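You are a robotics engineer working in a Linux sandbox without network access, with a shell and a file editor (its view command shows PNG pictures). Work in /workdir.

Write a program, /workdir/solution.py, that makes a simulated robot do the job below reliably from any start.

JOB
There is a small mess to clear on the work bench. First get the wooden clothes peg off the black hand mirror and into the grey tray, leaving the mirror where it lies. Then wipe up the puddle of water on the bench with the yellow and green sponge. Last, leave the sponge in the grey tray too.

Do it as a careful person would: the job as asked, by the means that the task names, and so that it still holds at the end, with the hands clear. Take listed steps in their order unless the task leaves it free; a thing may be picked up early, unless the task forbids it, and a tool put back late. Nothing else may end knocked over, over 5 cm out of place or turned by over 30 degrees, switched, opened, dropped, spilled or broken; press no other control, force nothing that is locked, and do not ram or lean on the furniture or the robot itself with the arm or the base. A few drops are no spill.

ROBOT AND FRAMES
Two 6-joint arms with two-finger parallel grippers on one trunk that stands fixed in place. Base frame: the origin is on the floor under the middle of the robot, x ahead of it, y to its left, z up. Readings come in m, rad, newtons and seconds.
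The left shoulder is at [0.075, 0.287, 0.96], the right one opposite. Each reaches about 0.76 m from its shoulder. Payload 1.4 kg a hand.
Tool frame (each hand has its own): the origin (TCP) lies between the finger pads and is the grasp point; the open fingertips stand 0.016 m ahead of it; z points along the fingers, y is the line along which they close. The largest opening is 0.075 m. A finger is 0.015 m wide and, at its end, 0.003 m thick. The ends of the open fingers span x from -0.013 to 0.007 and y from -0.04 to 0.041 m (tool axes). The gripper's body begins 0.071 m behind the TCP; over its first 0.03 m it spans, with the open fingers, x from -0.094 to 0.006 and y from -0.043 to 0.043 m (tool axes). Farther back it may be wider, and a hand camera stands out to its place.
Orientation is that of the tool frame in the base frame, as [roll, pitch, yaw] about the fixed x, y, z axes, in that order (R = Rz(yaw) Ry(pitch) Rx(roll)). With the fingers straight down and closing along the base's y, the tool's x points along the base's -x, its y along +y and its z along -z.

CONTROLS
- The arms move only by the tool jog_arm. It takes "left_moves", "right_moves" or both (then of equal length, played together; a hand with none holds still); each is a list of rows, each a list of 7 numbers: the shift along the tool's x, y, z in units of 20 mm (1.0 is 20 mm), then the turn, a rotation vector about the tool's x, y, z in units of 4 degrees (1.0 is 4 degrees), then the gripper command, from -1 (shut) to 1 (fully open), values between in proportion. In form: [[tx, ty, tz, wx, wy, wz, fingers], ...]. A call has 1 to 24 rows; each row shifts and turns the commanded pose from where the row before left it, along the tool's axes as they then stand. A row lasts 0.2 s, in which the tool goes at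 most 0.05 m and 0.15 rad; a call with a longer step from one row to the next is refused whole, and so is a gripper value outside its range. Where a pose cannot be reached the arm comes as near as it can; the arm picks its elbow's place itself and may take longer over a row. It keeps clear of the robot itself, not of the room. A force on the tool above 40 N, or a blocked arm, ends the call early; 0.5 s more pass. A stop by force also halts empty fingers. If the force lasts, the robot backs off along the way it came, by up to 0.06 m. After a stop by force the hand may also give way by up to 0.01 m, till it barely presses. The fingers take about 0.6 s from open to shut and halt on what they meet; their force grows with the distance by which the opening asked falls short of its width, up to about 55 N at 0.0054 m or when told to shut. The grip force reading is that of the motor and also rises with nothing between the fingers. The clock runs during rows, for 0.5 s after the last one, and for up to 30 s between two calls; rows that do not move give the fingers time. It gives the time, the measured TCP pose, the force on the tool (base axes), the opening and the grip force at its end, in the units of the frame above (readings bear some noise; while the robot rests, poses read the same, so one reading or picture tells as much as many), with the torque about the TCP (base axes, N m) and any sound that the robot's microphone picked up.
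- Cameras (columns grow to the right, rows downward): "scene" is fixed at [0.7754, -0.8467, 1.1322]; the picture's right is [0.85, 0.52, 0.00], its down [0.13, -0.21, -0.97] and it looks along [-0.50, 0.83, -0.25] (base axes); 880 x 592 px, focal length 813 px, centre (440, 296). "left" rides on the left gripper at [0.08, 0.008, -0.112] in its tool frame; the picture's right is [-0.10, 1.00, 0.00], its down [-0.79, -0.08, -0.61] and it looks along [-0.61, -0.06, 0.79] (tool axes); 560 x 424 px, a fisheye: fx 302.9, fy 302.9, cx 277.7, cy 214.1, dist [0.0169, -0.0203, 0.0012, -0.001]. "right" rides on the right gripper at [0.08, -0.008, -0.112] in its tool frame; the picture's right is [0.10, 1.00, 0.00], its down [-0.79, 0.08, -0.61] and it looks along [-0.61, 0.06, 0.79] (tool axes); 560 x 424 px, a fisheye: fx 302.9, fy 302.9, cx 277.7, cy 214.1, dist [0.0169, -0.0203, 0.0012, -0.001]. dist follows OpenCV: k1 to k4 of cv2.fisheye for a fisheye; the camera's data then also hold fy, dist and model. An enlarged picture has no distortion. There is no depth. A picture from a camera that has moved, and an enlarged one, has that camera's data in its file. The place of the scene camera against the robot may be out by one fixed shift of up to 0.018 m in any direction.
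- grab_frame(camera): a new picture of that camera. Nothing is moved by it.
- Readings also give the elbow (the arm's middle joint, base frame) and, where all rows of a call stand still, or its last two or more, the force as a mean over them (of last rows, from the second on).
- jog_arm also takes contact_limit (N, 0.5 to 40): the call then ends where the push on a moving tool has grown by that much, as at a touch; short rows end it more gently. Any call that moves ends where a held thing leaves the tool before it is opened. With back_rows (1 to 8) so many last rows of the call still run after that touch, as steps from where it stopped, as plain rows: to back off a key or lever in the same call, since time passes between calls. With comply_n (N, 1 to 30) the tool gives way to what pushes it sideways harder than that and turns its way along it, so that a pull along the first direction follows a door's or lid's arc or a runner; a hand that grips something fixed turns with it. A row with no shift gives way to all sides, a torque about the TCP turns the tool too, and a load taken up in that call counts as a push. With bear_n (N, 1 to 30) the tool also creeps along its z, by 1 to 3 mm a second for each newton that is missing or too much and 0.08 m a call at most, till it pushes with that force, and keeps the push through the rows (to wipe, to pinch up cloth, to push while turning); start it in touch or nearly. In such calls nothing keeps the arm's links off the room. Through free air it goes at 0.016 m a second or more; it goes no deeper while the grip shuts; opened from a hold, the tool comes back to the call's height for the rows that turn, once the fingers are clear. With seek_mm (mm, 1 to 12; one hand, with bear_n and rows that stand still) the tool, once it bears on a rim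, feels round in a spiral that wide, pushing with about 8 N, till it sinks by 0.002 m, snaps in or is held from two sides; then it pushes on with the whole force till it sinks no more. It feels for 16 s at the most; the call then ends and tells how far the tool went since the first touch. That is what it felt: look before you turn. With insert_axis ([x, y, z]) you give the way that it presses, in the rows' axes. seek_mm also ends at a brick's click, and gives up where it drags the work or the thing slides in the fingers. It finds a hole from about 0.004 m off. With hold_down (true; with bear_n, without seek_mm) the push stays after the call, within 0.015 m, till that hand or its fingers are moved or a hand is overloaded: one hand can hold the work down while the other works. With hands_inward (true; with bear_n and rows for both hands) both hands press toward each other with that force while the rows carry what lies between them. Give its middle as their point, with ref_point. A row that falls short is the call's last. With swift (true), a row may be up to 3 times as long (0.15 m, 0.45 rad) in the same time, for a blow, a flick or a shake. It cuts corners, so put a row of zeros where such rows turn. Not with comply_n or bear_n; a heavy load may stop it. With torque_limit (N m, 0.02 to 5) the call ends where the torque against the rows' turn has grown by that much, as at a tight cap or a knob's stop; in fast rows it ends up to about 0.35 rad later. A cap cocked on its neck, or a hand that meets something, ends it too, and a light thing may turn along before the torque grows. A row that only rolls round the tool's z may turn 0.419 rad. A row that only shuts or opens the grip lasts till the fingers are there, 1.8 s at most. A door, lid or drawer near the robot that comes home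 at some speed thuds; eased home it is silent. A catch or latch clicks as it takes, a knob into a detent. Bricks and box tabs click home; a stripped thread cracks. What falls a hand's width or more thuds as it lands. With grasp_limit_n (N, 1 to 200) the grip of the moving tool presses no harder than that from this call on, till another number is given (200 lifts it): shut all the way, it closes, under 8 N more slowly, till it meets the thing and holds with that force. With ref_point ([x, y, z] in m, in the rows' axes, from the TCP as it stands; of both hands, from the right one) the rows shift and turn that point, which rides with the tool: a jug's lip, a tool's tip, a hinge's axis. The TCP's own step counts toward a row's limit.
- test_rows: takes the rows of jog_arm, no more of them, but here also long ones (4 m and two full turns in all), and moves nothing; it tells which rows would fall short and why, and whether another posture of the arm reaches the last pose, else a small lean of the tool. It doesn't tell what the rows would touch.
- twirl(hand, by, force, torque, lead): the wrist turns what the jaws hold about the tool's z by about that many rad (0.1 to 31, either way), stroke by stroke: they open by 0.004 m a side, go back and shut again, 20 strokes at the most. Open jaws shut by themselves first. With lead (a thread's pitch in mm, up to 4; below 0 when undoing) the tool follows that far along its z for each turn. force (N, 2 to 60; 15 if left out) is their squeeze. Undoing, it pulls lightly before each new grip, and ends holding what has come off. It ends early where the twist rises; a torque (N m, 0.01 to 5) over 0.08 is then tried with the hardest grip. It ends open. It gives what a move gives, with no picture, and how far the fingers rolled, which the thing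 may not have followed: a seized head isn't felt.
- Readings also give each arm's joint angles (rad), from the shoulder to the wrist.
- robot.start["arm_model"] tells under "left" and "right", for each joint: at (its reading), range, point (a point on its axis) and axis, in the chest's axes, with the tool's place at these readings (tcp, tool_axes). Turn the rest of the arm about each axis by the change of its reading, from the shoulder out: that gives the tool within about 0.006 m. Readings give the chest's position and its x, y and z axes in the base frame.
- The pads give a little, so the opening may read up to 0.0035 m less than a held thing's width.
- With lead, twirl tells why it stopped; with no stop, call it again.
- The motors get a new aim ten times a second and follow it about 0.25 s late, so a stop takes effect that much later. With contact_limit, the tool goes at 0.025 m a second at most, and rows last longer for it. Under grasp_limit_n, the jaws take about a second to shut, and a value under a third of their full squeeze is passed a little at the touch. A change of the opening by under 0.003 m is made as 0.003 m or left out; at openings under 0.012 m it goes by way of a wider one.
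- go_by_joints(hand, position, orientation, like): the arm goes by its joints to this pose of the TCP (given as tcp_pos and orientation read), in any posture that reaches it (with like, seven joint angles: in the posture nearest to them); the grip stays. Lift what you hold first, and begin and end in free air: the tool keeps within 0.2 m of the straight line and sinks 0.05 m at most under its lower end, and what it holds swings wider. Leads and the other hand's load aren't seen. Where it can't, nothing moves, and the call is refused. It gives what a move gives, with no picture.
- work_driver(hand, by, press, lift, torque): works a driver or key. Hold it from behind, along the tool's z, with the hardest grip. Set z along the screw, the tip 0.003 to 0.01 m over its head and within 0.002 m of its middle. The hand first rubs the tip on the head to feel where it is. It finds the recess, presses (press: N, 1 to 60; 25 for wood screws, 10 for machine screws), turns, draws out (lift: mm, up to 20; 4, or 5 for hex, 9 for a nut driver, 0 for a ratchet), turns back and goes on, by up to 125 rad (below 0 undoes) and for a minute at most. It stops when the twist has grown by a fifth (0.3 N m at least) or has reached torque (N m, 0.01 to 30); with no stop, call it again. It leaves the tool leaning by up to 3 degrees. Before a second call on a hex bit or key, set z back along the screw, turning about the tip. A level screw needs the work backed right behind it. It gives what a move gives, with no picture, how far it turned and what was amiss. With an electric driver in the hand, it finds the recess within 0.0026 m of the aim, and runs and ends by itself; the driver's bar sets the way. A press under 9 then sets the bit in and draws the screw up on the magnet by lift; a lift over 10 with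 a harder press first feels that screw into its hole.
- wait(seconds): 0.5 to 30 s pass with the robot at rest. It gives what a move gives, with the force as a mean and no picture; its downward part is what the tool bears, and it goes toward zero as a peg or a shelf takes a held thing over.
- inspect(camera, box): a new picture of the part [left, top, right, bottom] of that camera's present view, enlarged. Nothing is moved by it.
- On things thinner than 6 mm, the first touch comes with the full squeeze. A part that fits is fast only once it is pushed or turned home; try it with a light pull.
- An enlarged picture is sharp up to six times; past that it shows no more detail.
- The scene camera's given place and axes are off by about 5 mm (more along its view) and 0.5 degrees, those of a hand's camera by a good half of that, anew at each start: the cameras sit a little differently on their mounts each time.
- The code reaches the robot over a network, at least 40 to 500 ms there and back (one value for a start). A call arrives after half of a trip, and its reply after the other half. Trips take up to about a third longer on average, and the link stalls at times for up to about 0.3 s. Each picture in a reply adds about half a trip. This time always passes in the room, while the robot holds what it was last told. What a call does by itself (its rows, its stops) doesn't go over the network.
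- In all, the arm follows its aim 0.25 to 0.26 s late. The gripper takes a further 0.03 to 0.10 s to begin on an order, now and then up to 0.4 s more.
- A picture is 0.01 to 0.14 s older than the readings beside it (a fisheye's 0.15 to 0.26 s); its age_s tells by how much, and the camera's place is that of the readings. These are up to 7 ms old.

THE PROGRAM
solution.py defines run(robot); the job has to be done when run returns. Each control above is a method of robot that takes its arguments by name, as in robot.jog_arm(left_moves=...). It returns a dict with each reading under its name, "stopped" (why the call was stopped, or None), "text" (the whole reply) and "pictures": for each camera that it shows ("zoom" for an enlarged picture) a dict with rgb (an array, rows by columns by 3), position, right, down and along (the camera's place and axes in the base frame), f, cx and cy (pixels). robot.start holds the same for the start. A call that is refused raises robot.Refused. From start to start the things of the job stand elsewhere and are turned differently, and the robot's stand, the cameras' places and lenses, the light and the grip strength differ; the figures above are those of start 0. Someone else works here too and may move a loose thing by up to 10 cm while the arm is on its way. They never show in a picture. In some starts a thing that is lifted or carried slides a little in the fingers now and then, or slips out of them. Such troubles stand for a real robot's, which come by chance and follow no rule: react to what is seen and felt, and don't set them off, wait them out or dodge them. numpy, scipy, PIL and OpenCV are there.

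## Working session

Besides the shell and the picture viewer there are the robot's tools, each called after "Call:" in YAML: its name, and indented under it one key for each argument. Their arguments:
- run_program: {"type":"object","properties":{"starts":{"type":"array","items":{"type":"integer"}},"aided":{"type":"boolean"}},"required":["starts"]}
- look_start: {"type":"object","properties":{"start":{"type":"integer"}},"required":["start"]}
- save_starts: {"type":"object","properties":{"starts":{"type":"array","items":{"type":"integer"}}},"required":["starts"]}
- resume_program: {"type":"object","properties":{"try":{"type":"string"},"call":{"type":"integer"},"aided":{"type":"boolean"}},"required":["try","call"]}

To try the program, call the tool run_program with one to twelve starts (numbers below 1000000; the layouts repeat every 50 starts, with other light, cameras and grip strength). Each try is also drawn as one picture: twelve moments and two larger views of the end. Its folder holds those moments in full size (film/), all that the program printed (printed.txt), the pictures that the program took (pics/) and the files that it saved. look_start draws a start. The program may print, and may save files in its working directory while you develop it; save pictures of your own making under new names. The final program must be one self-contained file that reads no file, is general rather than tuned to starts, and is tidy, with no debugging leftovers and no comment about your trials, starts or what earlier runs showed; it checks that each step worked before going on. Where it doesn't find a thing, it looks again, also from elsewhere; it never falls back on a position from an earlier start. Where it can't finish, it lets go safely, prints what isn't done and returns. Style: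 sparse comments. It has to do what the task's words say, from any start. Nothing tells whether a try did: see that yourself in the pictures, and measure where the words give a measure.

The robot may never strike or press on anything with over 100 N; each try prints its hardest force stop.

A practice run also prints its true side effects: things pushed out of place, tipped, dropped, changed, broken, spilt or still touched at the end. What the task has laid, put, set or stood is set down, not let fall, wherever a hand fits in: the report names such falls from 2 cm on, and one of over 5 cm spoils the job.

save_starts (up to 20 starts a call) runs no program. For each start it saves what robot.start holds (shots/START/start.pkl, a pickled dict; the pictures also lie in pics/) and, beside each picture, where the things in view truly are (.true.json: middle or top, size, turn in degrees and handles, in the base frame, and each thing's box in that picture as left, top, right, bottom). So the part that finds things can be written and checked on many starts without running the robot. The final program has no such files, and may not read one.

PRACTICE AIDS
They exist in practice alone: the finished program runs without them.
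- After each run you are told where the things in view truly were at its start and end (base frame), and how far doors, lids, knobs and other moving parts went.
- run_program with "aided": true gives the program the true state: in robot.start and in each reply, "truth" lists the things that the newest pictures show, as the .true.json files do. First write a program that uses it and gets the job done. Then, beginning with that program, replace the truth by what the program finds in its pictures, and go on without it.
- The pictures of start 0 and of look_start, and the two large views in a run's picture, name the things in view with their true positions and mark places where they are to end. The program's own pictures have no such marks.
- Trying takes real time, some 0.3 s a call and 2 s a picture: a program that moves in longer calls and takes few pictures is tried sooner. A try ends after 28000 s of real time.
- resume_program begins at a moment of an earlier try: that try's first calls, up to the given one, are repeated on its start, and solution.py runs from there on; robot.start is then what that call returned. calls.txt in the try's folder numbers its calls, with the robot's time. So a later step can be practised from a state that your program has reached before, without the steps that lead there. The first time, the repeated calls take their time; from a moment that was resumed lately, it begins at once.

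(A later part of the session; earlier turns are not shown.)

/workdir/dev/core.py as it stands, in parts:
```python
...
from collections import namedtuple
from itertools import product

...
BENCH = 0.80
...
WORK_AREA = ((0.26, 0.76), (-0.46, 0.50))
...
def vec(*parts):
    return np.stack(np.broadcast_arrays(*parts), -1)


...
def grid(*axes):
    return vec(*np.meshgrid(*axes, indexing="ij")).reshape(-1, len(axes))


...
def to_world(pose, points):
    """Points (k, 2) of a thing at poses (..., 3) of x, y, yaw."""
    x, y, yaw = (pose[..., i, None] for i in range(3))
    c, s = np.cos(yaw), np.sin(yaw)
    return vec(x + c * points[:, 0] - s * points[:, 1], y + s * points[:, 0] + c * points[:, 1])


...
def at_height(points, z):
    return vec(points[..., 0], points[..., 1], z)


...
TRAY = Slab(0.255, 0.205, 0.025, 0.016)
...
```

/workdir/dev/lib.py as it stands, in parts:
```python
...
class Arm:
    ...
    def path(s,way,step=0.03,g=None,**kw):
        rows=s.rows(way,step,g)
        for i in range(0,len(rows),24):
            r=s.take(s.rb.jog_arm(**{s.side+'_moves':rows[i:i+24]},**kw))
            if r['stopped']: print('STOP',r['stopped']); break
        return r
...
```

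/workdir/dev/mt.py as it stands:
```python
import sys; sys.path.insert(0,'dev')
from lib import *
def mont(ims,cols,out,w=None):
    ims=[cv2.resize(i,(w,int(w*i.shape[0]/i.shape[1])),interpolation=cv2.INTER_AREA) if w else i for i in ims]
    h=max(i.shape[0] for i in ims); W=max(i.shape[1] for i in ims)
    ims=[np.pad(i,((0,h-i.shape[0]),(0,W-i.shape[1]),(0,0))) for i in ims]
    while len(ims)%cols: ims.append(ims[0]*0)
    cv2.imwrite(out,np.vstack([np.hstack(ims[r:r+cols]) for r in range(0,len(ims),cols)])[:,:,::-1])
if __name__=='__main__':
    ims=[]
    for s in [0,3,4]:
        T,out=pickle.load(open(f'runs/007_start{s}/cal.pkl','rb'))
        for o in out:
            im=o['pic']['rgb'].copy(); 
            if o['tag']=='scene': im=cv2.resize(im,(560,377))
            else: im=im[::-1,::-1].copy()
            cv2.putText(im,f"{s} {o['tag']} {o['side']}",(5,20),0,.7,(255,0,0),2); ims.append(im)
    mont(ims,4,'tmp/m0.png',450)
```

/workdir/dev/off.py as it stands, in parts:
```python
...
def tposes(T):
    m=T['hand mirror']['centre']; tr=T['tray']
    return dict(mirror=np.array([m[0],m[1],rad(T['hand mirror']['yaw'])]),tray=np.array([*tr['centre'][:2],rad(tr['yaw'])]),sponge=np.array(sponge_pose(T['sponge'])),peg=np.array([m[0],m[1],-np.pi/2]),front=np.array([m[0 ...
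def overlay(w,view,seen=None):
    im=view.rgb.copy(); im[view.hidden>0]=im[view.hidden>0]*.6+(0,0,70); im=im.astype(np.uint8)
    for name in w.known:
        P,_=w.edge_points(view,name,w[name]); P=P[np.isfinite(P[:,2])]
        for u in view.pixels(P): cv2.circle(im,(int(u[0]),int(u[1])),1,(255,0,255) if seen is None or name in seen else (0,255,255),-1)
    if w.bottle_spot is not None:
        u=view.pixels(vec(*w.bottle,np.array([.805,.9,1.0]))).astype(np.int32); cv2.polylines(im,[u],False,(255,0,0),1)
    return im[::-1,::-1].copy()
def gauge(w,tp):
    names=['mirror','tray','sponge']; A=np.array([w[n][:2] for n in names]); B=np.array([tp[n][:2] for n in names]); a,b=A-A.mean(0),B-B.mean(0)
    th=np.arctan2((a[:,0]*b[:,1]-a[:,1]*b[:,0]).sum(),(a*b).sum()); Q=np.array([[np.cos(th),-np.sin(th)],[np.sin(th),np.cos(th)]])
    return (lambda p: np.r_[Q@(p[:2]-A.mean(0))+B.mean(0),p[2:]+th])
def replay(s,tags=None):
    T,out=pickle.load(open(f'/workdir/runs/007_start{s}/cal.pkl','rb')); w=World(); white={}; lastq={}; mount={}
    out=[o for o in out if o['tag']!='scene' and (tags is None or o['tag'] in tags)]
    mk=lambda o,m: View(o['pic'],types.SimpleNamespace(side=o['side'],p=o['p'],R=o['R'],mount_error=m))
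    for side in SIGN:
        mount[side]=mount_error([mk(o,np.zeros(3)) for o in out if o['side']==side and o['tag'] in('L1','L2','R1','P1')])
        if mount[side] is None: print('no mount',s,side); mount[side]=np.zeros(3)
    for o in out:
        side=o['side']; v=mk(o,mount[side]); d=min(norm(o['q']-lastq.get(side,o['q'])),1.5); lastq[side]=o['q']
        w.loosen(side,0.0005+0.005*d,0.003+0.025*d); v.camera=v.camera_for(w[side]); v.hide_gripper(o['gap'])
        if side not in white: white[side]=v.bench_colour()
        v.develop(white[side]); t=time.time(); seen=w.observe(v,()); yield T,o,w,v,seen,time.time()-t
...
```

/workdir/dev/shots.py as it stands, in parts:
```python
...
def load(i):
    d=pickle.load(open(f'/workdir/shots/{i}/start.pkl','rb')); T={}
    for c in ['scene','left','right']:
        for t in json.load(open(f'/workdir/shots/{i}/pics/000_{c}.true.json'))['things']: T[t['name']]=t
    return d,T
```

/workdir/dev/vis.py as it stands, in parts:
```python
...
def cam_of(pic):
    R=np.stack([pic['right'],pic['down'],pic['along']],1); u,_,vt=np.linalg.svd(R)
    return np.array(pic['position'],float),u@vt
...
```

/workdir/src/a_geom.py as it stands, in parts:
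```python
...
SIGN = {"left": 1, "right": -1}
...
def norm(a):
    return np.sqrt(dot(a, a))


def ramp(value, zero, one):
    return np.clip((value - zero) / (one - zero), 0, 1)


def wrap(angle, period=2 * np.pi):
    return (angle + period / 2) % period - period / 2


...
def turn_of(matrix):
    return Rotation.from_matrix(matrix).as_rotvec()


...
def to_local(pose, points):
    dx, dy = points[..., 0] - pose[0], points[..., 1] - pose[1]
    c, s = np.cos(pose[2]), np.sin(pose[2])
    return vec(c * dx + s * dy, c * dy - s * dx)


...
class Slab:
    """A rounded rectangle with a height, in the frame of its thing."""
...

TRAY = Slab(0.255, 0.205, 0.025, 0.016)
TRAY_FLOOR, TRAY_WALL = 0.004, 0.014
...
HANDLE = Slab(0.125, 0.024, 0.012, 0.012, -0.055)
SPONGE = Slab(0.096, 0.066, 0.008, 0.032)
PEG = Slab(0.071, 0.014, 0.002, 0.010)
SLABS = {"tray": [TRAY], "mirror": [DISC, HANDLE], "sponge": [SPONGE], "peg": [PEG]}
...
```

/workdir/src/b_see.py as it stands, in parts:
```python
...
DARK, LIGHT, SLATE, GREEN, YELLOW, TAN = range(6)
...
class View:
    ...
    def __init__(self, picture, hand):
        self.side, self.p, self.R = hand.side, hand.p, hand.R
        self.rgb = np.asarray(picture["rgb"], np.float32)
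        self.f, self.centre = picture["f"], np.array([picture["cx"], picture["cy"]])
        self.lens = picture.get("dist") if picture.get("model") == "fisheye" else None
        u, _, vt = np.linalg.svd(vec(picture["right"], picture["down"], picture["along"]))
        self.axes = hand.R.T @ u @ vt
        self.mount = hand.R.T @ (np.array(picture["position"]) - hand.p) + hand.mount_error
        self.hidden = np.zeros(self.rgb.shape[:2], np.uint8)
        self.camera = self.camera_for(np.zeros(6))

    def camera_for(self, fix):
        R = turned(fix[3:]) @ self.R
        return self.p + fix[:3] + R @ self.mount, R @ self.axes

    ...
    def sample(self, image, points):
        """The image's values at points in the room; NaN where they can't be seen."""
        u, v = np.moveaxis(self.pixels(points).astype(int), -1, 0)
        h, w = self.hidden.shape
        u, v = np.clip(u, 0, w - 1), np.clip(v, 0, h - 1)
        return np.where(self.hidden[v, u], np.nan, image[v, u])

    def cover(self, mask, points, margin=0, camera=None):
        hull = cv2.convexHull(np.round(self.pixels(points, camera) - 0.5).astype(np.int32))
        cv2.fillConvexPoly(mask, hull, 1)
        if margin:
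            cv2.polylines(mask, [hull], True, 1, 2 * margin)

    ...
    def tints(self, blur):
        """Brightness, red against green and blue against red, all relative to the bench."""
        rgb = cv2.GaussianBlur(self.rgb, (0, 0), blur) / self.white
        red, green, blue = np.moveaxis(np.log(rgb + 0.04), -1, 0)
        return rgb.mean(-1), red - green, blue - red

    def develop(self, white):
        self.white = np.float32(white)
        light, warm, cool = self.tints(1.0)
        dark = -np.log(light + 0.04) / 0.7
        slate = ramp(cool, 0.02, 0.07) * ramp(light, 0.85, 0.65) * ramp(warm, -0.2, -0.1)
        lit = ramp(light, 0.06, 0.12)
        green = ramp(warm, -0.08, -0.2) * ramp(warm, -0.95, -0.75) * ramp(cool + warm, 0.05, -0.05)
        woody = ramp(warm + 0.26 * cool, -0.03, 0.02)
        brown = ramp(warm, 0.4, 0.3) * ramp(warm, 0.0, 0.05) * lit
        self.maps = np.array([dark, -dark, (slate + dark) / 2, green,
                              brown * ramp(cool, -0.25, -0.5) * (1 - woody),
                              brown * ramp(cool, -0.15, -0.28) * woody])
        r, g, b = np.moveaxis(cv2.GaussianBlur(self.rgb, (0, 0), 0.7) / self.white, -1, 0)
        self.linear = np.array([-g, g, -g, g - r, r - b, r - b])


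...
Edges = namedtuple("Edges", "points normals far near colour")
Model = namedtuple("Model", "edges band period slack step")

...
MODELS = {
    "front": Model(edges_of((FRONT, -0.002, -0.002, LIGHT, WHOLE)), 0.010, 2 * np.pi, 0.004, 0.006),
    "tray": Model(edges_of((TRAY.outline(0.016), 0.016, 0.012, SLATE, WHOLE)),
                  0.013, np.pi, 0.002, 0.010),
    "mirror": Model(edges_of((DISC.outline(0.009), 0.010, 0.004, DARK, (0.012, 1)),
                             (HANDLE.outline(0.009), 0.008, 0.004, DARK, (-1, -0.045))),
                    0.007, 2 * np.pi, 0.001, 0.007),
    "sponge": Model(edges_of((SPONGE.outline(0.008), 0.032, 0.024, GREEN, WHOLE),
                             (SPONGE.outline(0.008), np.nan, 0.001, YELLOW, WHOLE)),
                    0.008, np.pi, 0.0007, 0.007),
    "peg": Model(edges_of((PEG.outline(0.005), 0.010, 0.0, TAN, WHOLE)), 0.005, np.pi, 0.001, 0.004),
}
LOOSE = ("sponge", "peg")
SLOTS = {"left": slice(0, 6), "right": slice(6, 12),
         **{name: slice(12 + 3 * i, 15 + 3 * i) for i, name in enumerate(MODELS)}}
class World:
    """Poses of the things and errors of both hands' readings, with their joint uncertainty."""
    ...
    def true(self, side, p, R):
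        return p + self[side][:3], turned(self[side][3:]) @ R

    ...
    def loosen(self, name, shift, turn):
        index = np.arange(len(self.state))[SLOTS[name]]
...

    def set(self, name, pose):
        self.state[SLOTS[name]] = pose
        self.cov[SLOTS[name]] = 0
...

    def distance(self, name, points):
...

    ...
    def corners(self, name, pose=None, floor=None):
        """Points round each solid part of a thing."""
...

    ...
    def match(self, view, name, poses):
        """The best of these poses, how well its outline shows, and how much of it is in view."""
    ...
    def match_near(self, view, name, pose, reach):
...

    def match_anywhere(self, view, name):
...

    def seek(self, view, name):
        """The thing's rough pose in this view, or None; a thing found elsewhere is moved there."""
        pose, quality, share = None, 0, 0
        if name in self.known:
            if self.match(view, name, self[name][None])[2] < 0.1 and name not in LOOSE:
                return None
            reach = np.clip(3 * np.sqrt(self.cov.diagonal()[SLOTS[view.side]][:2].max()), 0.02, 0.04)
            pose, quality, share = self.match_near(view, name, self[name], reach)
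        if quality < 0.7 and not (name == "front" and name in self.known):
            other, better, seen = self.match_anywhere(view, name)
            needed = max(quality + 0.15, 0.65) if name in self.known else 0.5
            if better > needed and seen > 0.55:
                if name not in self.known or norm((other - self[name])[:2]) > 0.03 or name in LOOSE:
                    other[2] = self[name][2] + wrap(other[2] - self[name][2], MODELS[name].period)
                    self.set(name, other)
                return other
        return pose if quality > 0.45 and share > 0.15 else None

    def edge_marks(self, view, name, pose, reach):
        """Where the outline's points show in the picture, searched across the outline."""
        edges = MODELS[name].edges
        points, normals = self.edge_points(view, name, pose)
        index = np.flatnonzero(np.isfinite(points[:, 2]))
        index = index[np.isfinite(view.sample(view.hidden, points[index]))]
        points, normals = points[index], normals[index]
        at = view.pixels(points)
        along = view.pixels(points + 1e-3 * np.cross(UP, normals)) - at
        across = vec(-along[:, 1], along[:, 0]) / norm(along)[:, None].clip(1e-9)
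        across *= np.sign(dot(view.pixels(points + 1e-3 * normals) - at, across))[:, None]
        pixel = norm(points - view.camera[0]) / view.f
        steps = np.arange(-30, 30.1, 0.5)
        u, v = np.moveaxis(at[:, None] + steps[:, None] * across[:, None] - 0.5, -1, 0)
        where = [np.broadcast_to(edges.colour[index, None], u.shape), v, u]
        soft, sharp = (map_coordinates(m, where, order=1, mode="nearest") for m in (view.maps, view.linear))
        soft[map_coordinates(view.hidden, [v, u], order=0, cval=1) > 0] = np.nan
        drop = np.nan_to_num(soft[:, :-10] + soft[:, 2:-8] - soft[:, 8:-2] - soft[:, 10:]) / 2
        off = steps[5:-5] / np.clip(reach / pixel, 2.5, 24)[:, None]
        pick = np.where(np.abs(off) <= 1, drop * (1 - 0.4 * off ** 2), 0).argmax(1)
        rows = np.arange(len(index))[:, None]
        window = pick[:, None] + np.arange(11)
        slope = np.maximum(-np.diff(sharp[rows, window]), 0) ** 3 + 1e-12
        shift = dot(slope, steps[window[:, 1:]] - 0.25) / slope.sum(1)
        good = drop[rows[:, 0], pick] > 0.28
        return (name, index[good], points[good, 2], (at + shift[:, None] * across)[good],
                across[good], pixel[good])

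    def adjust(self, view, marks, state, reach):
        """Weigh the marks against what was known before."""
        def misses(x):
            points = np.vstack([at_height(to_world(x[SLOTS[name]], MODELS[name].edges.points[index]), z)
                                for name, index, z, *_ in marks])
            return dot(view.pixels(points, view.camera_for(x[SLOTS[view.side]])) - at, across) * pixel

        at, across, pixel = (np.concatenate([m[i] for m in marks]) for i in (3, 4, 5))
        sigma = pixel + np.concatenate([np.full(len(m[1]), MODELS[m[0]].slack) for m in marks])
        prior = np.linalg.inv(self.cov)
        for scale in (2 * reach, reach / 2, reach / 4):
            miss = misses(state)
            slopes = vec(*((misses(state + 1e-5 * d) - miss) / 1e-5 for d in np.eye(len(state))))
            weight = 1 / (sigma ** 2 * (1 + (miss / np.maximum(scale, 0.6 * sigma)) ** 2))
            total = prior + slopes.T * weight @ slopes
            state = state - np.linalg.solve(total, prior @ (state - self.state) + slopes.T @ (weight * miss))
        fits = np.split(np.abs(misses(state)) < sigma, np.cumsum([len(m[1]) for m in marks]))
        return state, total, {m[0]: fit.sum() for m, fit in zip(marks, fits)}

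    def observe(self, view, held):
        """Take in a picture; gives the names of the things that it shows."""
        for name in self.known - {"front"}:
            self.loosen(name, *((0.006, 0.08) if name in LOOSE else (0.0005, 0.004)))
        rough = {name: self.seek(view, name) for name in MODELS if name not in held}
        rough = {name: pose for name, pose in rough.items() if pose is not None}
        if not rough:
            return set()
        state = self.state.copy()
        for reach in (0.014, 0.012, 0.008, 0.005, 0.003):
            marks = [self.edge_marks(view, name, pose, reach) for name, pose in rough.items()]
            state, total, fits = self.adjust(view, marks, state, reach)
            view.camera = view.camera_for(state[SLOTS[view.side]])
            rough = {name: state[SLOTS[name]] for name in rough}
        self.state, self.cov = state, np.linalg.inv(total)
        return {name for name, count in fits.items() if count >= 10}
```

View /workdir/tmp/m0.png

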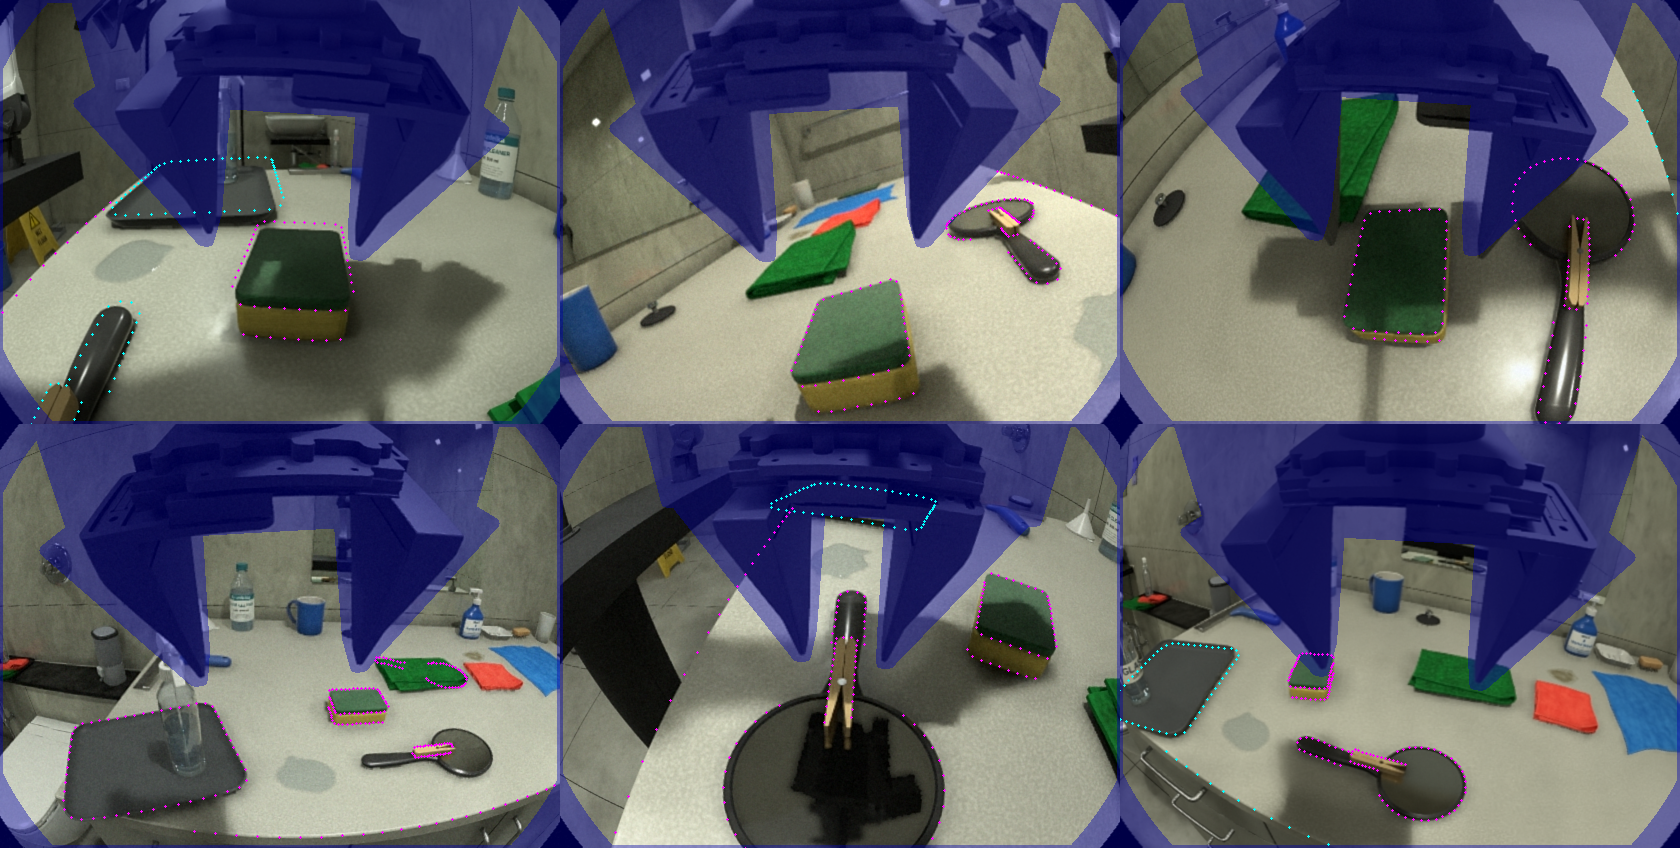

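```bash
cd /workdir; python3 - <<'E'
import re
def sub(f,a,b):
    s=open(f).read(); assert a in s,(f,a); open(f,'w').write(s.replace(a,b))
g='src/a_geom.py'; b='src/b_see.py'
sub(g,'Slab(0.255, 0.205, 0.025, 0.016)','Slab(0.252, 0.202, 0.025, 0.016)')
sub(g,'Slab(0.096, 0.066, 0.008, 0.032)','Slab(0.093, 0.063, 0.008, 0.032)')
sub(b,'0.016, 0.012, SLATE','0.016, 0.006, SLATE')
sub(b,'0.010, 0.004, DARK','0.010, 0.002, DARK'); sub(b,'0.008, 0.004, DARK','0.0075, 0.002, DARK')
sub(b,'0.032, 0.024, GREEN','0.032, 0.026, GREEN'); sub(b,'np.nan, 0.001, YELLOW','np.nan, 0.0015, YELLOW')
sub(b,'0.010, 0.0, TAN','0.010, 0.001, TAN'); sub(b,'-0.002, -0.002, LIGHT','-0.003, -0.003, LIGHT')
sub(b,'dark = -np.log(light + 0.04) / 0.7','dark = -np.log(light + 0.04) / 0.7 * ramp(warm, -0.45, -0.2)')
sub(b,'[dark, -dark,','[dark, -1.5 * dark,')
sub(b,'''        if quality < 0.7 and not (name == "front" and name in self.known):''','''        gone = quality < 0.7 if name in LOOSE else quality < 0.4 and share > 0.5 and name != "front"
        if gone or name not in self.known:''')
E
cat > dev/ed.py <<'E'
def sub(f,a,b,n=1):
    f={'a':'a_geom','b':'b_see','c':'c_map','d':'d_plan','e':'e_act'}[f]; f=f'/workdir/src/{f}.py'
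    s=open(f).read(); assert s.count(a)>=1,(f,a); assert n==0 or s.count(a)==n,(s.count(a),a); open(f,'w').write(s.replace(a,b))
E
cat > tmp/t.py <<'E'
import sys; sys.path.insert(0,'dev')
from off import *
from scipy.optimize import least_squares
ims=[]
for s in [0,3,4,6,7,14,16,21,25,26,27,28]:
    line=f'{s}: '
    for T,o,w,v,seen,t in replay(s):
        tp=tposes(T)
        if o['tag']=='L1':
            g=gauge(w,tp); line+='L1 %.0f '%max(norm((g(w[n])-tp[n])[:2])*1000 for n in SLABS)
        if o['tag'] in('L1','R1'): line+=str(np.round((v.mount-[.08,.008*SIGN[o['side']],-.112])*1000,0))
        if o['tag'][0] not in 'PS': continue
        name='peg' if o['tag'][0]=='P' else 'sponge'
        w2=World(); w2.known=set(MODELS)
        for n in tp:
            tp[n][2]=w[n][2]+wrap(tp[n][2]-w[n][2],MODELS[n].period); w2.state[SLOTS[n]]=tp[n]
        w2.cov=np.diag(np.r_[([.03]*3+[.1]*3)*2,[.0005,.0005,.008]*5]**2); w2.state[SLOTS[o['side']]]=w[o['side']]
        x=w2.state.copy(); marks=[w.edge_marks(v,n,w[n],0.006) for n in seen]; cam=v.camera
        for reach in (.03,.02,.008,.005,.003,.003):
            x,_,f=w2.adjust(v,marks,x,reach); v.camera=v.camera_for(x[SLOTS[o['side']]])
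            if reach<.03: marks=[w2.edge_marks(v,n,x[SLOTS[n]],reach/2) for n in MODELS]
        w2.state=x; v.camera=cam
        rel=lambda w:(lambda p,R:(np.r_[to_local(w[name],p),p[2]],rz(-w[name][2])@R))(*w.true(o['side'],o['p'],o['R']))
        from lib import rz
        a,b=rel(w),rel(w2); line+=f" {o['tag']}{np.round((a[0]-b[0])*1000,1)}{np.degrees(norm(turn_of(a[1]@b[1].T))):.1f}"
        if (s,o['tag']) in [(7,'S2'),(4,'S2'),(4,'S1')]: ims.append(overlay(w,v,seen))
    print(line.replace('  ',' ').replace('. ',' '))
mont(ims,3,'tmp/m0.png')
E
python3 tmp/t.py
```

```text
0: L1 0 [-1 1 2.][-0 1 1.] P1[ 0.3 -0.6 0.3]0.3 P2[-1.5 -0.4 -0.4]0.6 S1[ 0.1 -0.1 -0.9]0.4 S2[ 0.5 -0.2 -1.3]0.6
3: L1 2 [-0 -1 -0.][-2 4 1.] P1[ 0.6 -0.5 0.2]0.3 P2[-0.6 0 -0.2]0.2 S1[-0.2 -1 -0.1]0.5 S2[ 0.3 -0.2 -0 ]0.2
4: L1 0 [-2 -2 -0.][ 4 2 -2.] P1[ 0.8 -1  0.4]0.6 P2[-0.8 -0.6 -0.1]0.9 S1[ 32.4 -96.6 29.3]82.0 S2[-0.8 1.7 0 ]1.7
no mount 6 left
6: L1 3 [-1 -1 1.][ 2 -1 -1.] P1[1.4 0.7 0.4]0.9 P2[ 0.7 0 -0.2]0.6 S1[-0 -0.8 -0.5]0.4 S2[ 0.2 -1.1 -0.9]0.9
7: L1 1 [-2 -1 -3.][ 0 3 -5.] P1[ 0.2 -0.1 0 ]0.1 P2[-0.8 -0.2 -0.2]0.5 S1[0.1 0.5 0.1]0.3 S2[-0.9 -0.4 2.5]0.1
14: L1 1 [-2 -2 2.][-2 -2 2.] P1[0 0.1 0.1]0.1 P2[ 1  0.3 -0.3]0.6 S1[-0.3 0.8 -0.7]0.6 S2[ 0.6 -0.3 -2.3]0.9
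16: L1 12 [-2 0 3.][-2 3 -2.] P1[ 0.2 -1.4 -0 ]1.0 P2[-1.7 -0.6 -0.2]1.3 S1[ 0 -0.8 -2 ]1.0 S2[ 0.3 -1.1 -0.7]1.1
21: L1 2 [ 1 1 -1.][6 1 1.] P1[-0  0 -0.2]0.1 P2[-0.5 -0.1 -0.2]0.4 S1[ 0.3 -0.1 -0.3]0.1 S2[ 2.3 -0.4 -2.1]0.5
25: L1 1 [-4 -0 5.][-5 1 2.] P1[ 0.3 0.1 -0.3]0.2 P2[ 0.3 0.4 -0.1]0.6 S1[-0.9 0.7 0.1]0.5 S2[ 0.1 0.3 -0.9]0.5
26: L1 2 [-1 -2 3.][ 1 -1 -4.] P1[ 0.2 -0  0.2]0.1 P2[ 0  0.2 -0.2]0.4 S1[ 0.5 -1.1 -0.9]0.6 S2[ 0.4 -0.8 -1.6]1.0
27: L1 1 [ 1 -1 0.][-0 -3 2.] P1[ 0.4 -0.6 0.3]0.4 P2[-0.2 0.2 -0.2]0.4 S1[-0 -0.6 -0.6]0.5 S2[ 0.3 -0.6 -0.9]0.8
28: L1 1 [-1 -1 -0.][-3 -1 -1.] P1[ 0.2 -0.2 0.1]0.2 P2[-0.7 0.1 -0.7]0.5 S1[-0.4 1.1 -2.2]1.0 S2[-0.1 1.2 -1.1]1.2
```

View /workdir/tmp/m0.png

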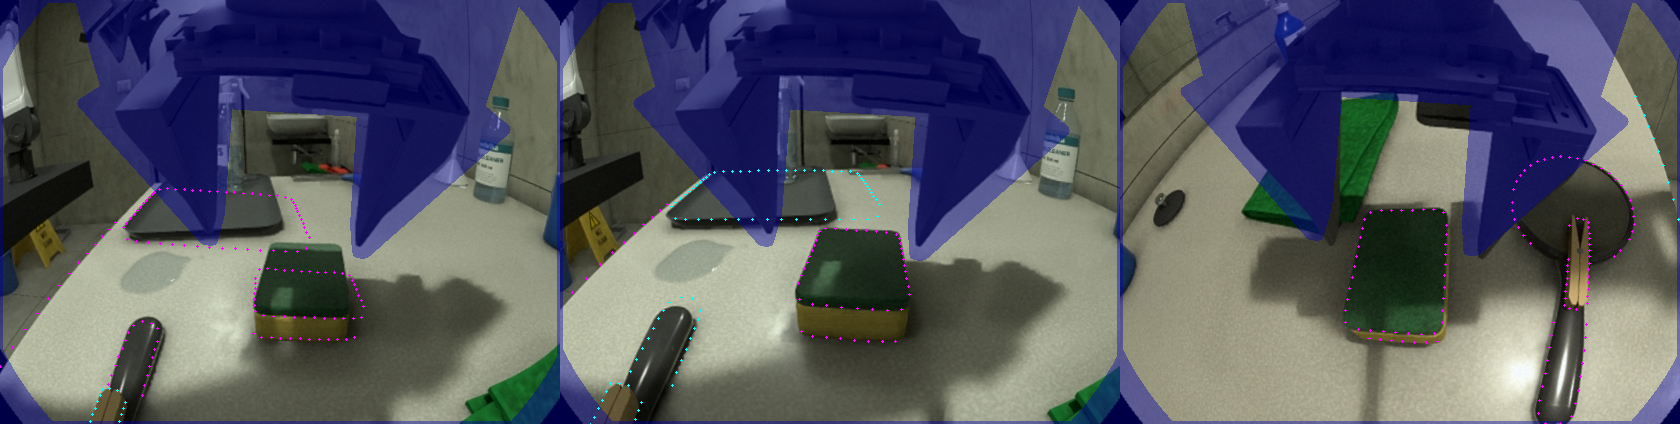

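```bash
cd /workdir; cat > tmp/t.py <<'E'
import sys; sys.path.insert(0,'dev')
from off import *; from vis import cam_of
for s in [0,3,4,6,7,14,16,21,25,26,27,28]:
    T,out=pickle.load(open(f'/workdir/runs/007_start{s}/cal.pkl','rb')); ref={}; line=f'{s}: '
    for o in out:
        if o['tag']=='scene': continue
        c,R=cam_of(o['pic']); m,A=o['R'].T@(c-o['p']),o['R'].T@R; m0,A0=ref.setdefault(o['side'],(m,A))
        line+=f"{o['tag']} {norm(m-m0)*1000:.1f}/{np.degrees(norm(turn_of(A@A0.T))):.1f} "
    print(line)
for T,o,w,v,seen,t in replay(4): print(o['tag'],w['right'][:3]*1000,np.degrees(w['right'][3:]),o['q'])
E
python3 tmp/t.py; cat runs/007_start4/log.txt runs/007_start7/log.txt | cut -c1-150
```

```text
0: L1 0.0/0.0 L2 0.5/0.1 R1 0.0/0.0 P1 1.6/0.2 P2 1.6/0.2 S1 0.3/0.1 S2 0.4/0.1 
3: L1 0.0/0.0 L2 0.7/0.1 R1 0.0/0.0 P1 1.2/0.1 P2 1.0/0.2 S1 1.1/0.1 S2 0.8/0.1 
4: L1 0.0/0.0 L2 1.0/0.1 R1 0.0/0.0 P1 1.5/0.1 P2 1.5/0.1 S1 2.0/0.2 S2 2.4/0.5 
6: L1 0.0/0.0 L2 1.2/0.1 R1 0.0/0.0 P1 0.6/0.1 P2 1.0/0.2 S1 1.0/0.1 S2 2.0/0.3 
7: L1 0.0/0.0 L2 0.3/0.0 R1 0.0/0.0 P1 0.8/0.1 P2 1.0/0.3 S1 2.0/0.1 S2 8.4/1.3 
14: L1 0.0/0.0 L2 0.7/0.1 R1 0.0/0.0 P1 1.1/0.1 P2 1.1/0.1 S1 0.4/0.1 S2 0.3/0.0 
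16: L1 0.0/0.0 L2 0.5/0.1 R1 0.0/0.0 P1 2.0/0.1 P2 1.6/0.1 S1 0.6/0.2 S2 0.3/0.1 
21: L1 0.0/0.0 L2 0.2/0.1 R1 0.0/0.0 P1 1.2/0.2 P2 1.0/0.2 S1 3.0/0.9 S2 1.1/0.1 
25: L1 0.0/0.0 L2 0.4/0.2 R1 0.0/0.0 P1 0.8/0.1 P2 0.7/0.2 S1 2.4/0.3 S2 1.1/0.1 
26: L1 0.0/0.0 L2 0.7/0.2 R1 0.0/0.0 P1 0.9/0.1 P2 0.8/0.0 S1 0.9/0.1 S2 0.9/0.2 
27: L1 0.0/0.0 L2 0.5/0.1 R1 0.0/0.0 P1 0.6/0.1 P2 1.2/0.1 S1 1.1/0.1 S2 0.4/0.1 
28: L1 0.0/0.0 L2 0.2/0.1 R1 0.0/0.0 P1 1.1/0.1 P2 0.9/0.0 S1 0.5/0.2 S2 0.5/0.2 
L1 [0. 0. 0.] [0. 0. 0.] [0.716 0.066 1.41  1.279 1.88  0.656]
L2 [0. 0. 0.] [0. 0. 0.] [-0.4   -0.218  1.677  1.281  1.286 -0.595]
R1 [ 0.68  -9.163 -5.995] [-3.61   1.594  0.983] [ 0.637 -0.014  1.503  1.213  1.777  0.414]
P1 [ 6.927 -7.089 -0.661] [-1.113  2.161  1.381] [ 0.309  0.515  1.381  1.159  1.323 -1.248]
P2 [ 9.03  -8.981 -0.359] [-1.619  2.038  1.379] [ 0.363  0.592  1.491  0.967  1.368 -1.206]
S1 [ -8.579 -24.762   0.884] [-3.177 -1.292  1.774] [ 0.347  1.037  0.508  1.218  1.068 -0.915]
S2 [ -4.063 -17.304 -11.295] [-2.38   0.77   2.264] [ 0.384  1.112  0.534  1.138  1.072 -0.876]
L1 4.7 p [0.3285 0.0997 1.0702] lag [ 1.5  0.3 -0.2] rot [ 0.4  0.  -0.1] F [-2.4  4.7 -3.9] gap 0.075 0.2
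L2 7.5 p [0.3087 0.3802 1.0687] lag [ 1.3 -0.2  1.3] rot [-0.3  0.  -0.6] F [-2.5 -2.4 -4.6] gap 0.075 0.0
R1 10.5 p [ 0.3286 -0.1223  1.0693] lag [1.4 2.3 0.7] rot [-0.  -0.3 -0.2] F [-3.  -3.8 -4.9] gap 0.075 0.1
P1 14.5 p [ 0.4493 -0.1754  0.9227] lag [ 0.7 -2.6 -1.2] rot [-0.   0.3  0.3] F [-8.5 -1.9 -2.3] gap 0.075 0.0
P2 16.4 p [ 0.4528 -0.1582  0.8666] lag [-2.8  0.2 -5.1] rot [-0.7  0.9 -0.3] F [-0.5 -0.5  1.7] gap 0.0381 0.0
right [np.float64(77.68055474336337), 35, 0]
S1 23.5 p [ 0.5634 -0.0655  0.9307] lag [-3.3 -2.1 -7.2] rot [-0.3  1.2  0.1] F [-11.4  -3.8  -2.1] gap 0.075 0.1
S2 24.9 p [ 0.5629 -0.0434  0.8878] lag [ 3.3  3.8 -0.2] rot [ 0.1 -1.  -0.2] F [-11.6  -4.1  -1. ] gap 0.075 0.1
L1 4.2 p [0.3258 0.1014 1.07  ] lag [ 4.2 -1.4  0. ] rot [-0.3 -0.5 -0.3] F [-3.7  3.3 -4.4] gap 0.075 0.0
L2 6.8 p [0.3092 0.3794 1.0673] lag [0.8 0.6 2.7] rot [-0.  -0.2 -0.7] F [-2.2 -3.  -4.2] gap 0.075 0.0
R1 9.7 p [ 0.3265 -0.1215  1.0677] lag [3.5 1.5 2.3] rot [ 0.3 -0.6 -0.4] F [-3.  -3.7 -3.8] gap 0.075 0.1
P1 13.5 p [ 0.449  -0.1764  0.9236] lag [ 1.  -1.6 -2.1] rot [-0.1  0.5  0.1] F [-4.8 -0.3 -0.7] gap 0.075 0.0
P2 14.7 p [ 0.4524 -0.1577  0.8664] lag [-2.4 -0.3 -4.9] rot [-0.6  0.7 -0.1] F [-5.  -2.1  1. ] gap 0.0381 0.1
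right [np.float64(-77.68055474336337), 0, 10]
S1 23.9 p [ 0.5585 -0.1088  0.9388] lag [-0.2 -0.4 -2. ] rot [ 0.3  0.2 -0.6] F [-0.5 -0.3  0.5] gap 0.075 0.0
S2 25.1 p [ 0.5709 -0.1053  0.9094] lag [ -4.1  -2.  -16.9] rot [-0.4  2.6 -0.5] F [-8.2 -2.2 -0.5] gap 0.075 0.0
```

```bash
cd /workdir; python3 - <<'E'
import sys; sys.path.insert(0,'dev')
from ed import sub
f='src/b_see.py'; s=open(f).read()
i=s.index('    def seek(self'); j=s.index('    def edge_marks(')
s=s[:i]+s[j:]
i=s.index('    def observe(self')
s=s[:i]+'''    def fitted(self, view, rough, found=None):
        """A copy that has taken in the outlines near these rough poses, and how well each fits."""
        world = deepcopy(self)
        if found:
            world.set(found, rough[found])
        state, total, fits = world.state, np.linalg.inv(world.cov), {}
        for reach in (0.014, 0.012, 0.008, 0.005, 0.003) if rough else ():
            marks = [world.edge_marks(view, name, pose, reach) for name, pose in rough.items()]
            state, total, fits = world.adjust(view, marks, state, reach)
            view.camera = view.camera_for(state[SLOTS[view.side]])
            rough = {name: state[SLOTS[name]] for name in rough}
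        world.state, world.cov = state, np.linalg.inv(total)
        view.camera = view.camera_for(world[view.side])
        return world, fits

    def observe(self, view, held):
        """Take in a picture; gives the names of the things that it shows."""
        for name in self.known - {"front"}:
            self.loosen(name, *((0.006, 0.08) if name in LOOSE else (0.0005, 0.004)))
        reach = np.clip(3 * np.sqrt(self.cov.diagonal()[SLOTS[view.side]][:2].max()), 0.02, 0.04)
        rough, in_view = {}, set()
        for name in (name for name in MODELS if name not in held):
            if name in self.known:
                pose, quality, share = self.match_near(view, name, self[name], reach)
                if self.match(view, name, self[name][None])[2] > 0.5:
                    in_view.add(name)
            else:
                pose, quality, share = self.match_anywhere(view, name)
                if quality < 0.5 or share < 0.5:
                    continue
                self.set(name, pose)
            if quality > 0.35 and share > 0.15:
                rough[name] = pose
        world, fits = self.fitted(view, rough)
        while fits and min(fits.values()) < 0.55:
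            view.camera = view.camera_for(self[view.side])
            del rough[min(fits, key=fits.get)]
            world, fits = self.fitted(view, rough)
        for name in SLABS:
            if name in held or fits.get(name, 0) > 0.7 or name not in in_view | set(LOOSE):
                continue
            pose, quality, share = world.match_anywhere(view, name)
            if quality > 0.5 and share > 0.5:
                pose[2] = self[name][2] + wrap(pose[2] - self[name][2], MODELS[name].period)
                other, again = self.fitted(view, {**{n: world[n] for n in fits}, name: pose}, name)
                if again[name] > max(0.7, fits.get(name, 0) + 0.1):
                    self.set(name, pose)
                    world, fits = other, again
                view.camera = view.camera_for(world[view.side])
        self.state, self.cov = world.state, world.cov
        view.fits = fits
        return set(fits)


'''
open(f,'w').write(s)
sub('b','''        fits = np.split(np.abs(misses(state)) < sigma, np.cumsum([len(m[1]) for m in marks]))
        return state, total, {m[0]: fit.sum() for m, fit in zip(marks, fits)}''','''        close = np.split(np.abs(misses(state)) < sigma, np.cumsum([len(m.index) for m in marks]))
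        return state, total, {m.name: c.sum() / (m.visible + 3) for m, c in zip(marks, close)}''')
sub('b','''        return (name, index[good], points[good, 2], (at + shift[:, None] * across)[good],
                across[good], pixel[good])''','''        return Marks(name, index[good], points[good, 2], (at + shift[:, None] * across)[good],
                     across[good], pixel[good], np.isfinite(soft[:, 55:66]).all(1).sum())''')
sub('b','''Model = namedtuple(''','''Marks = namedtuple("Marks", "name index z at across pixel visible")
Model = namedtuple(''')
sub('b','''        at, across, pixel = (np.concatenate([m[i] for m in marks]) for i in (3, 4, 5))
        sigma = pixel + np.concatenate([np.full(len(m[1]), MODELS[m[0]].slack) for m in marks])''','''        at, across, pixel = map(np.concatenate, zip(*((m.at, m.across, m.pixel) for m in marks)))
        sigma = pixel + np.concatenate([np.full(len(m.index), MODELS[m.name].slack) for m in marks])''')
sub('a','from itertools import product','from copy import deepcopy\nfrom itertools import product')
sub('b','''        self.side, self.p, self.R = hand.side, hand.p, hand.R
''','''        self.side, self.p, self.R = hand.side, hand.p, hand.R
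''')
E
cat > src/c_map.py <<'E'
def find_bottle(world, views):
    """Where the spray bottle stands in the tray: busy from every side, with a white head."""
    spots = grid(np.arange(-0.12, 0.12, 0.004), np.arange(-0.096, 0.096, 0.004))
    spots = spots[TRAY.distance(spots) < -0.03]
    scores = []
    for view, tray in views:
        light, warm, cool = view.tints(0.8)
        shade = np.log(light + 0.04)
        busy = np.hypot(*np.gradient(shade)) + np.maximum(-warm - 0.04, 0).clip(0, 0.08)
        busy = ramp(cv2.GaussianBlur(busy, (0, 0), 2.0), 0.015, 0.05)
        white = ramp(cool, 0.01, 0.045) * ramp(warm, -0.08, -0.04) * ramp(light, 0.4, 0.6)
        feet = to_world(tray, spots)[:, None]
        ray = feet - view.camera[0][:2]
        side = vec(-ray[..., 1], ray[..., 0]) / norm(ray)[..., None]
        parts = []
        for image, widths, heights in ((busy, (-0.018, 0, 0.018), np.arange(0.006, 0.1, 0.012)),
                                       (white, (-0.007, 0, 0.007), np.arange(0.16, 0.205, 0.008))):
            across, z = grid(widths, heights).T
            values = view.sample(image, at_height(feet + across[:, None] * side, BENCH + z))
            parts.append(np.nan_to_num(values, nan=0.4).mean(1))
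        scores.append(parts[0] + 0.5 * parts[1])
    score = np.mean(scores, 0)
    best = score > score.max() - 0.04
    return spots[best].mean(0), score.max() - np.median(score)


CELL = 0.002
CELLS = grid(*(np.arange(*span, CELL) for span in WORK_AREA))
CELL_ROWS = len(np.arange(*WORK_AREA[0], CELL))


def bare_bench(world, view, held):
    """A picture mask of what isn't covered by one of the known things."""
    mask = view.hidden.copy()
    for name in set(SLABS) & world.known - set(held):
        for part in world.corners(name):
            margin = 0.003 * view.f / norm(part.mean(0) - view.camera[0])
            view.cover(mask, part, int(2.5 + margin))
    return mask == 0


def tint_map(world, view, held, blur):
    """Brightness and tints of each bare cell of the bench; NaN where it can't be seen."""
    bare = bare_bench(world, view, held)
    points = at_height(CELLS, BENCH)
    maps = np.array([view.sample(np.where(bare, image, np.nan), points) for image in view.tints(blur)])
    maps[:, to_local(world["front"], CELLS)[:, 0] < 0.01] = np.nan
    return maps


def wetness(maps):
    """Near 1 on water, which takes a little red out of the bench's colour in light and shade alike."""
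    light, warm, cool = maps
    return ramp(warm, -0.008, -0.03) * ramp(warm, -0.1, -0.07) * ramp(cool, -0.03, 0.0) * ramp(light, 0.2, 0.3)


def patches(mask, least_area):
    """The cells of each connected patch, largest first."""
    mask = cv2.morphologyEx(np.uint8(mask).reshape(CELL_ROWS, -1), cv2.MORPH_OPEN, np.ones((2, 2)))
    count, labels = cv2.connectedComponents(mask)
    found = [CELLS[labels.ravel() == i] for i in range(1, count)]
    return sorted((p for p in found if len(p) * CELL ** 2 > least_area), key=len, reverse=True)


E
sed -i 's/w.loosen(side,0.0005+0.005\*d/w.loosen(side,0.0005+0.008*d/' dev/off.py
python3 - <<'E'
s=open('/workdir/dev/off.py').read()
s=s.replace("    mk=lambda o,m:","""    from vis import cam_of
    ref={}
    for o in out:
        c,R=cam_of(o['pic']); m0,A0=ref.setdefault(o['side'],(o['R'].T@(c-o['p']),o['R'].T@R)); o['R']=R@A0.T; o['p']=c-o['R']@m0
    mk=lambda o,m:""")
open('/workdir/dev/off.py','w').write(s)
E
cat > tmp/t.py <<'E'
import sys; sys.path.insert(0,'dev')
from off import *
ims=[]
for s in [0,3,4,6,7,14,16,21,25,26,27,28]:
    line=f'{s}: '; V=[]
    for T,o,w,v,seen,t in replay(s):
        tp=tposes(T); line+=o['tag']+':'+''.join(f'{n[0]}{int(v.fits[n]*10)}' for n in MODELS if n in seen)+' '
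        if o['tag'] in('L1','L2','R1'):
            V.append((v,w['tray'])); m=tint_map(w,v,(),1.5); wet=wetness(m)
            if o['tag']!='L2':
                im=np.dstack([np.nan_to_num(wet,nan=.3)*255]*3).reshape(CELL_ROWS,-1,3).astype(np.uint8); im[np.nan_to_num(abs(m[1])).reshape(CELL_ROWS,-1)>.08]=(255,0,0); ims.append(im[::-1,::-1].copy())
        if o['tag']=='R1':
            b,q=find_bottle(w,V); w.bottle_spot=b; g=gauge(w,tp); line+='bottle %s %.2f '%(np.round((g(np.r_[w.bottle,0])[:2]-T['labelled spray bottle']['centre'][:2])*1000),q)
    g=gauge(w,tp); print(line,'end %.0f'%max(norm((g(w[n])-tp[n])[:2])*1000 for n in SLABS))
mont(ims,4,'tmp/m0.png',400)
E
python3 tmp/t.py
```

```text
0: L1:f8t8m9s8p8 L2:f8t8m9s7p8 R1:f10t9m9s9p8 bottle [-3.  2.] 0.66 P1:f8t9m9s8p9 P2:f6m9p9 S1:m10s9p8 S2:m9s9p9  end 2
3: L1:f8t8m9s9p8 L2:f8t8m9s9p8 R1:f8t8m9s9p8 bottle [-3. -2.] 0.85 P1:f7t9m9p9 P2:f6m8p9 S1:t5m8s9p7 S2:s9  end 2
4: L1:t10m9s9p7 L2:f9t8m9s9p8 R1:f7t8m9s9p9 bottle [2. 2.] 0.92 P1:f8t8m9s8p9 P2:f6m9s8p9 S1:f8t8m6s9p6 S2:f6t7s7p7  end 5
no mount 6 left
6: L1:f10t8m9s9p8 L2:f8t8m9s9p8 R1:f9t8m9s9p8 bottle [2. 3.] 0.98 P1:f8t7m9s9p9 P2:f6m9s9p9 S1:f6m8s9p9 S2:f7m8s9p9  end 4
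7: L1:t8m9s9p8 L2:f8t8m9s9p8 R1:t8m9s9p8 bottle [3. 2.] 0.91 P1:f8t8m9s9p9 P2:f6m9s9p9 S1:f5m9s9p8 S2:f6m8s9p8  end 1
14: L1:f8t8m9s9p8 L2:f8t7m9s9p9 R1:f9t8m9s9p8 bottle [-3.  1.] 0.69 P1:f8t9m9s9p9 P2:f6m9s9p9 S1:m8s9p7 S2:m8s9p5  end 2
16: L1:t8m9s9 L2:f6t8m9p8 R1:t8m9s9p8 bottle [-4. -6.] 0.70 P1:f7t9m9s9p9 P2:f6m9s9p9 S1:m8s9p9 S2:s9  end 2
21: L1:t8m9s9p8 L2:f7t8m9s9p8 R1:f7t8m9s9p9 bottle [ 2. -0.] 0.87 P1:f8t8m9s9p9 P2:f7m9s9p9 S1:f7t8m6s9p8 S2:f6t8m5s9p8  end 1
25: L1:f7t8m9s9p8 L2:f7t8m9s9p8 R1:f7t8m9s9p8 bottle [-1.  2.] 0.72 P1:t10m9s8p9 P2:f6m9s8p9 S1:f6m8s9p8 S2:f5m6s9p8  end 3
26: L1:t8m9s9p8 L2:f8t8m9s7p8 R1:f7t9m9s9p8 bottle [-1.  1.] 0.66 P1:f8t8m9s9p9 P2:f5m9s9p9 S1:m9s9p8 S2:m8s9p9  end 5
27: L1:f9t8m9s9p8 L2:f7t9m9s9p8 R1:f7t8m9s9p8 bottle [ 2. -1.] 0.75 P1:f7t7m9p9 P2:f6m9p9 S1:t6m9s9p9 S2:t6m8s9p7  end 2
28: L1:t8m9s9p8 L2:f8t8m9s9p8 R1:f6t8m9s8p8 bottle [ 1. -1.] 0.90 P1:f8t8m9p9 P2:m8s8p9 S1:t8s9 S2:t8s9  end 3
```

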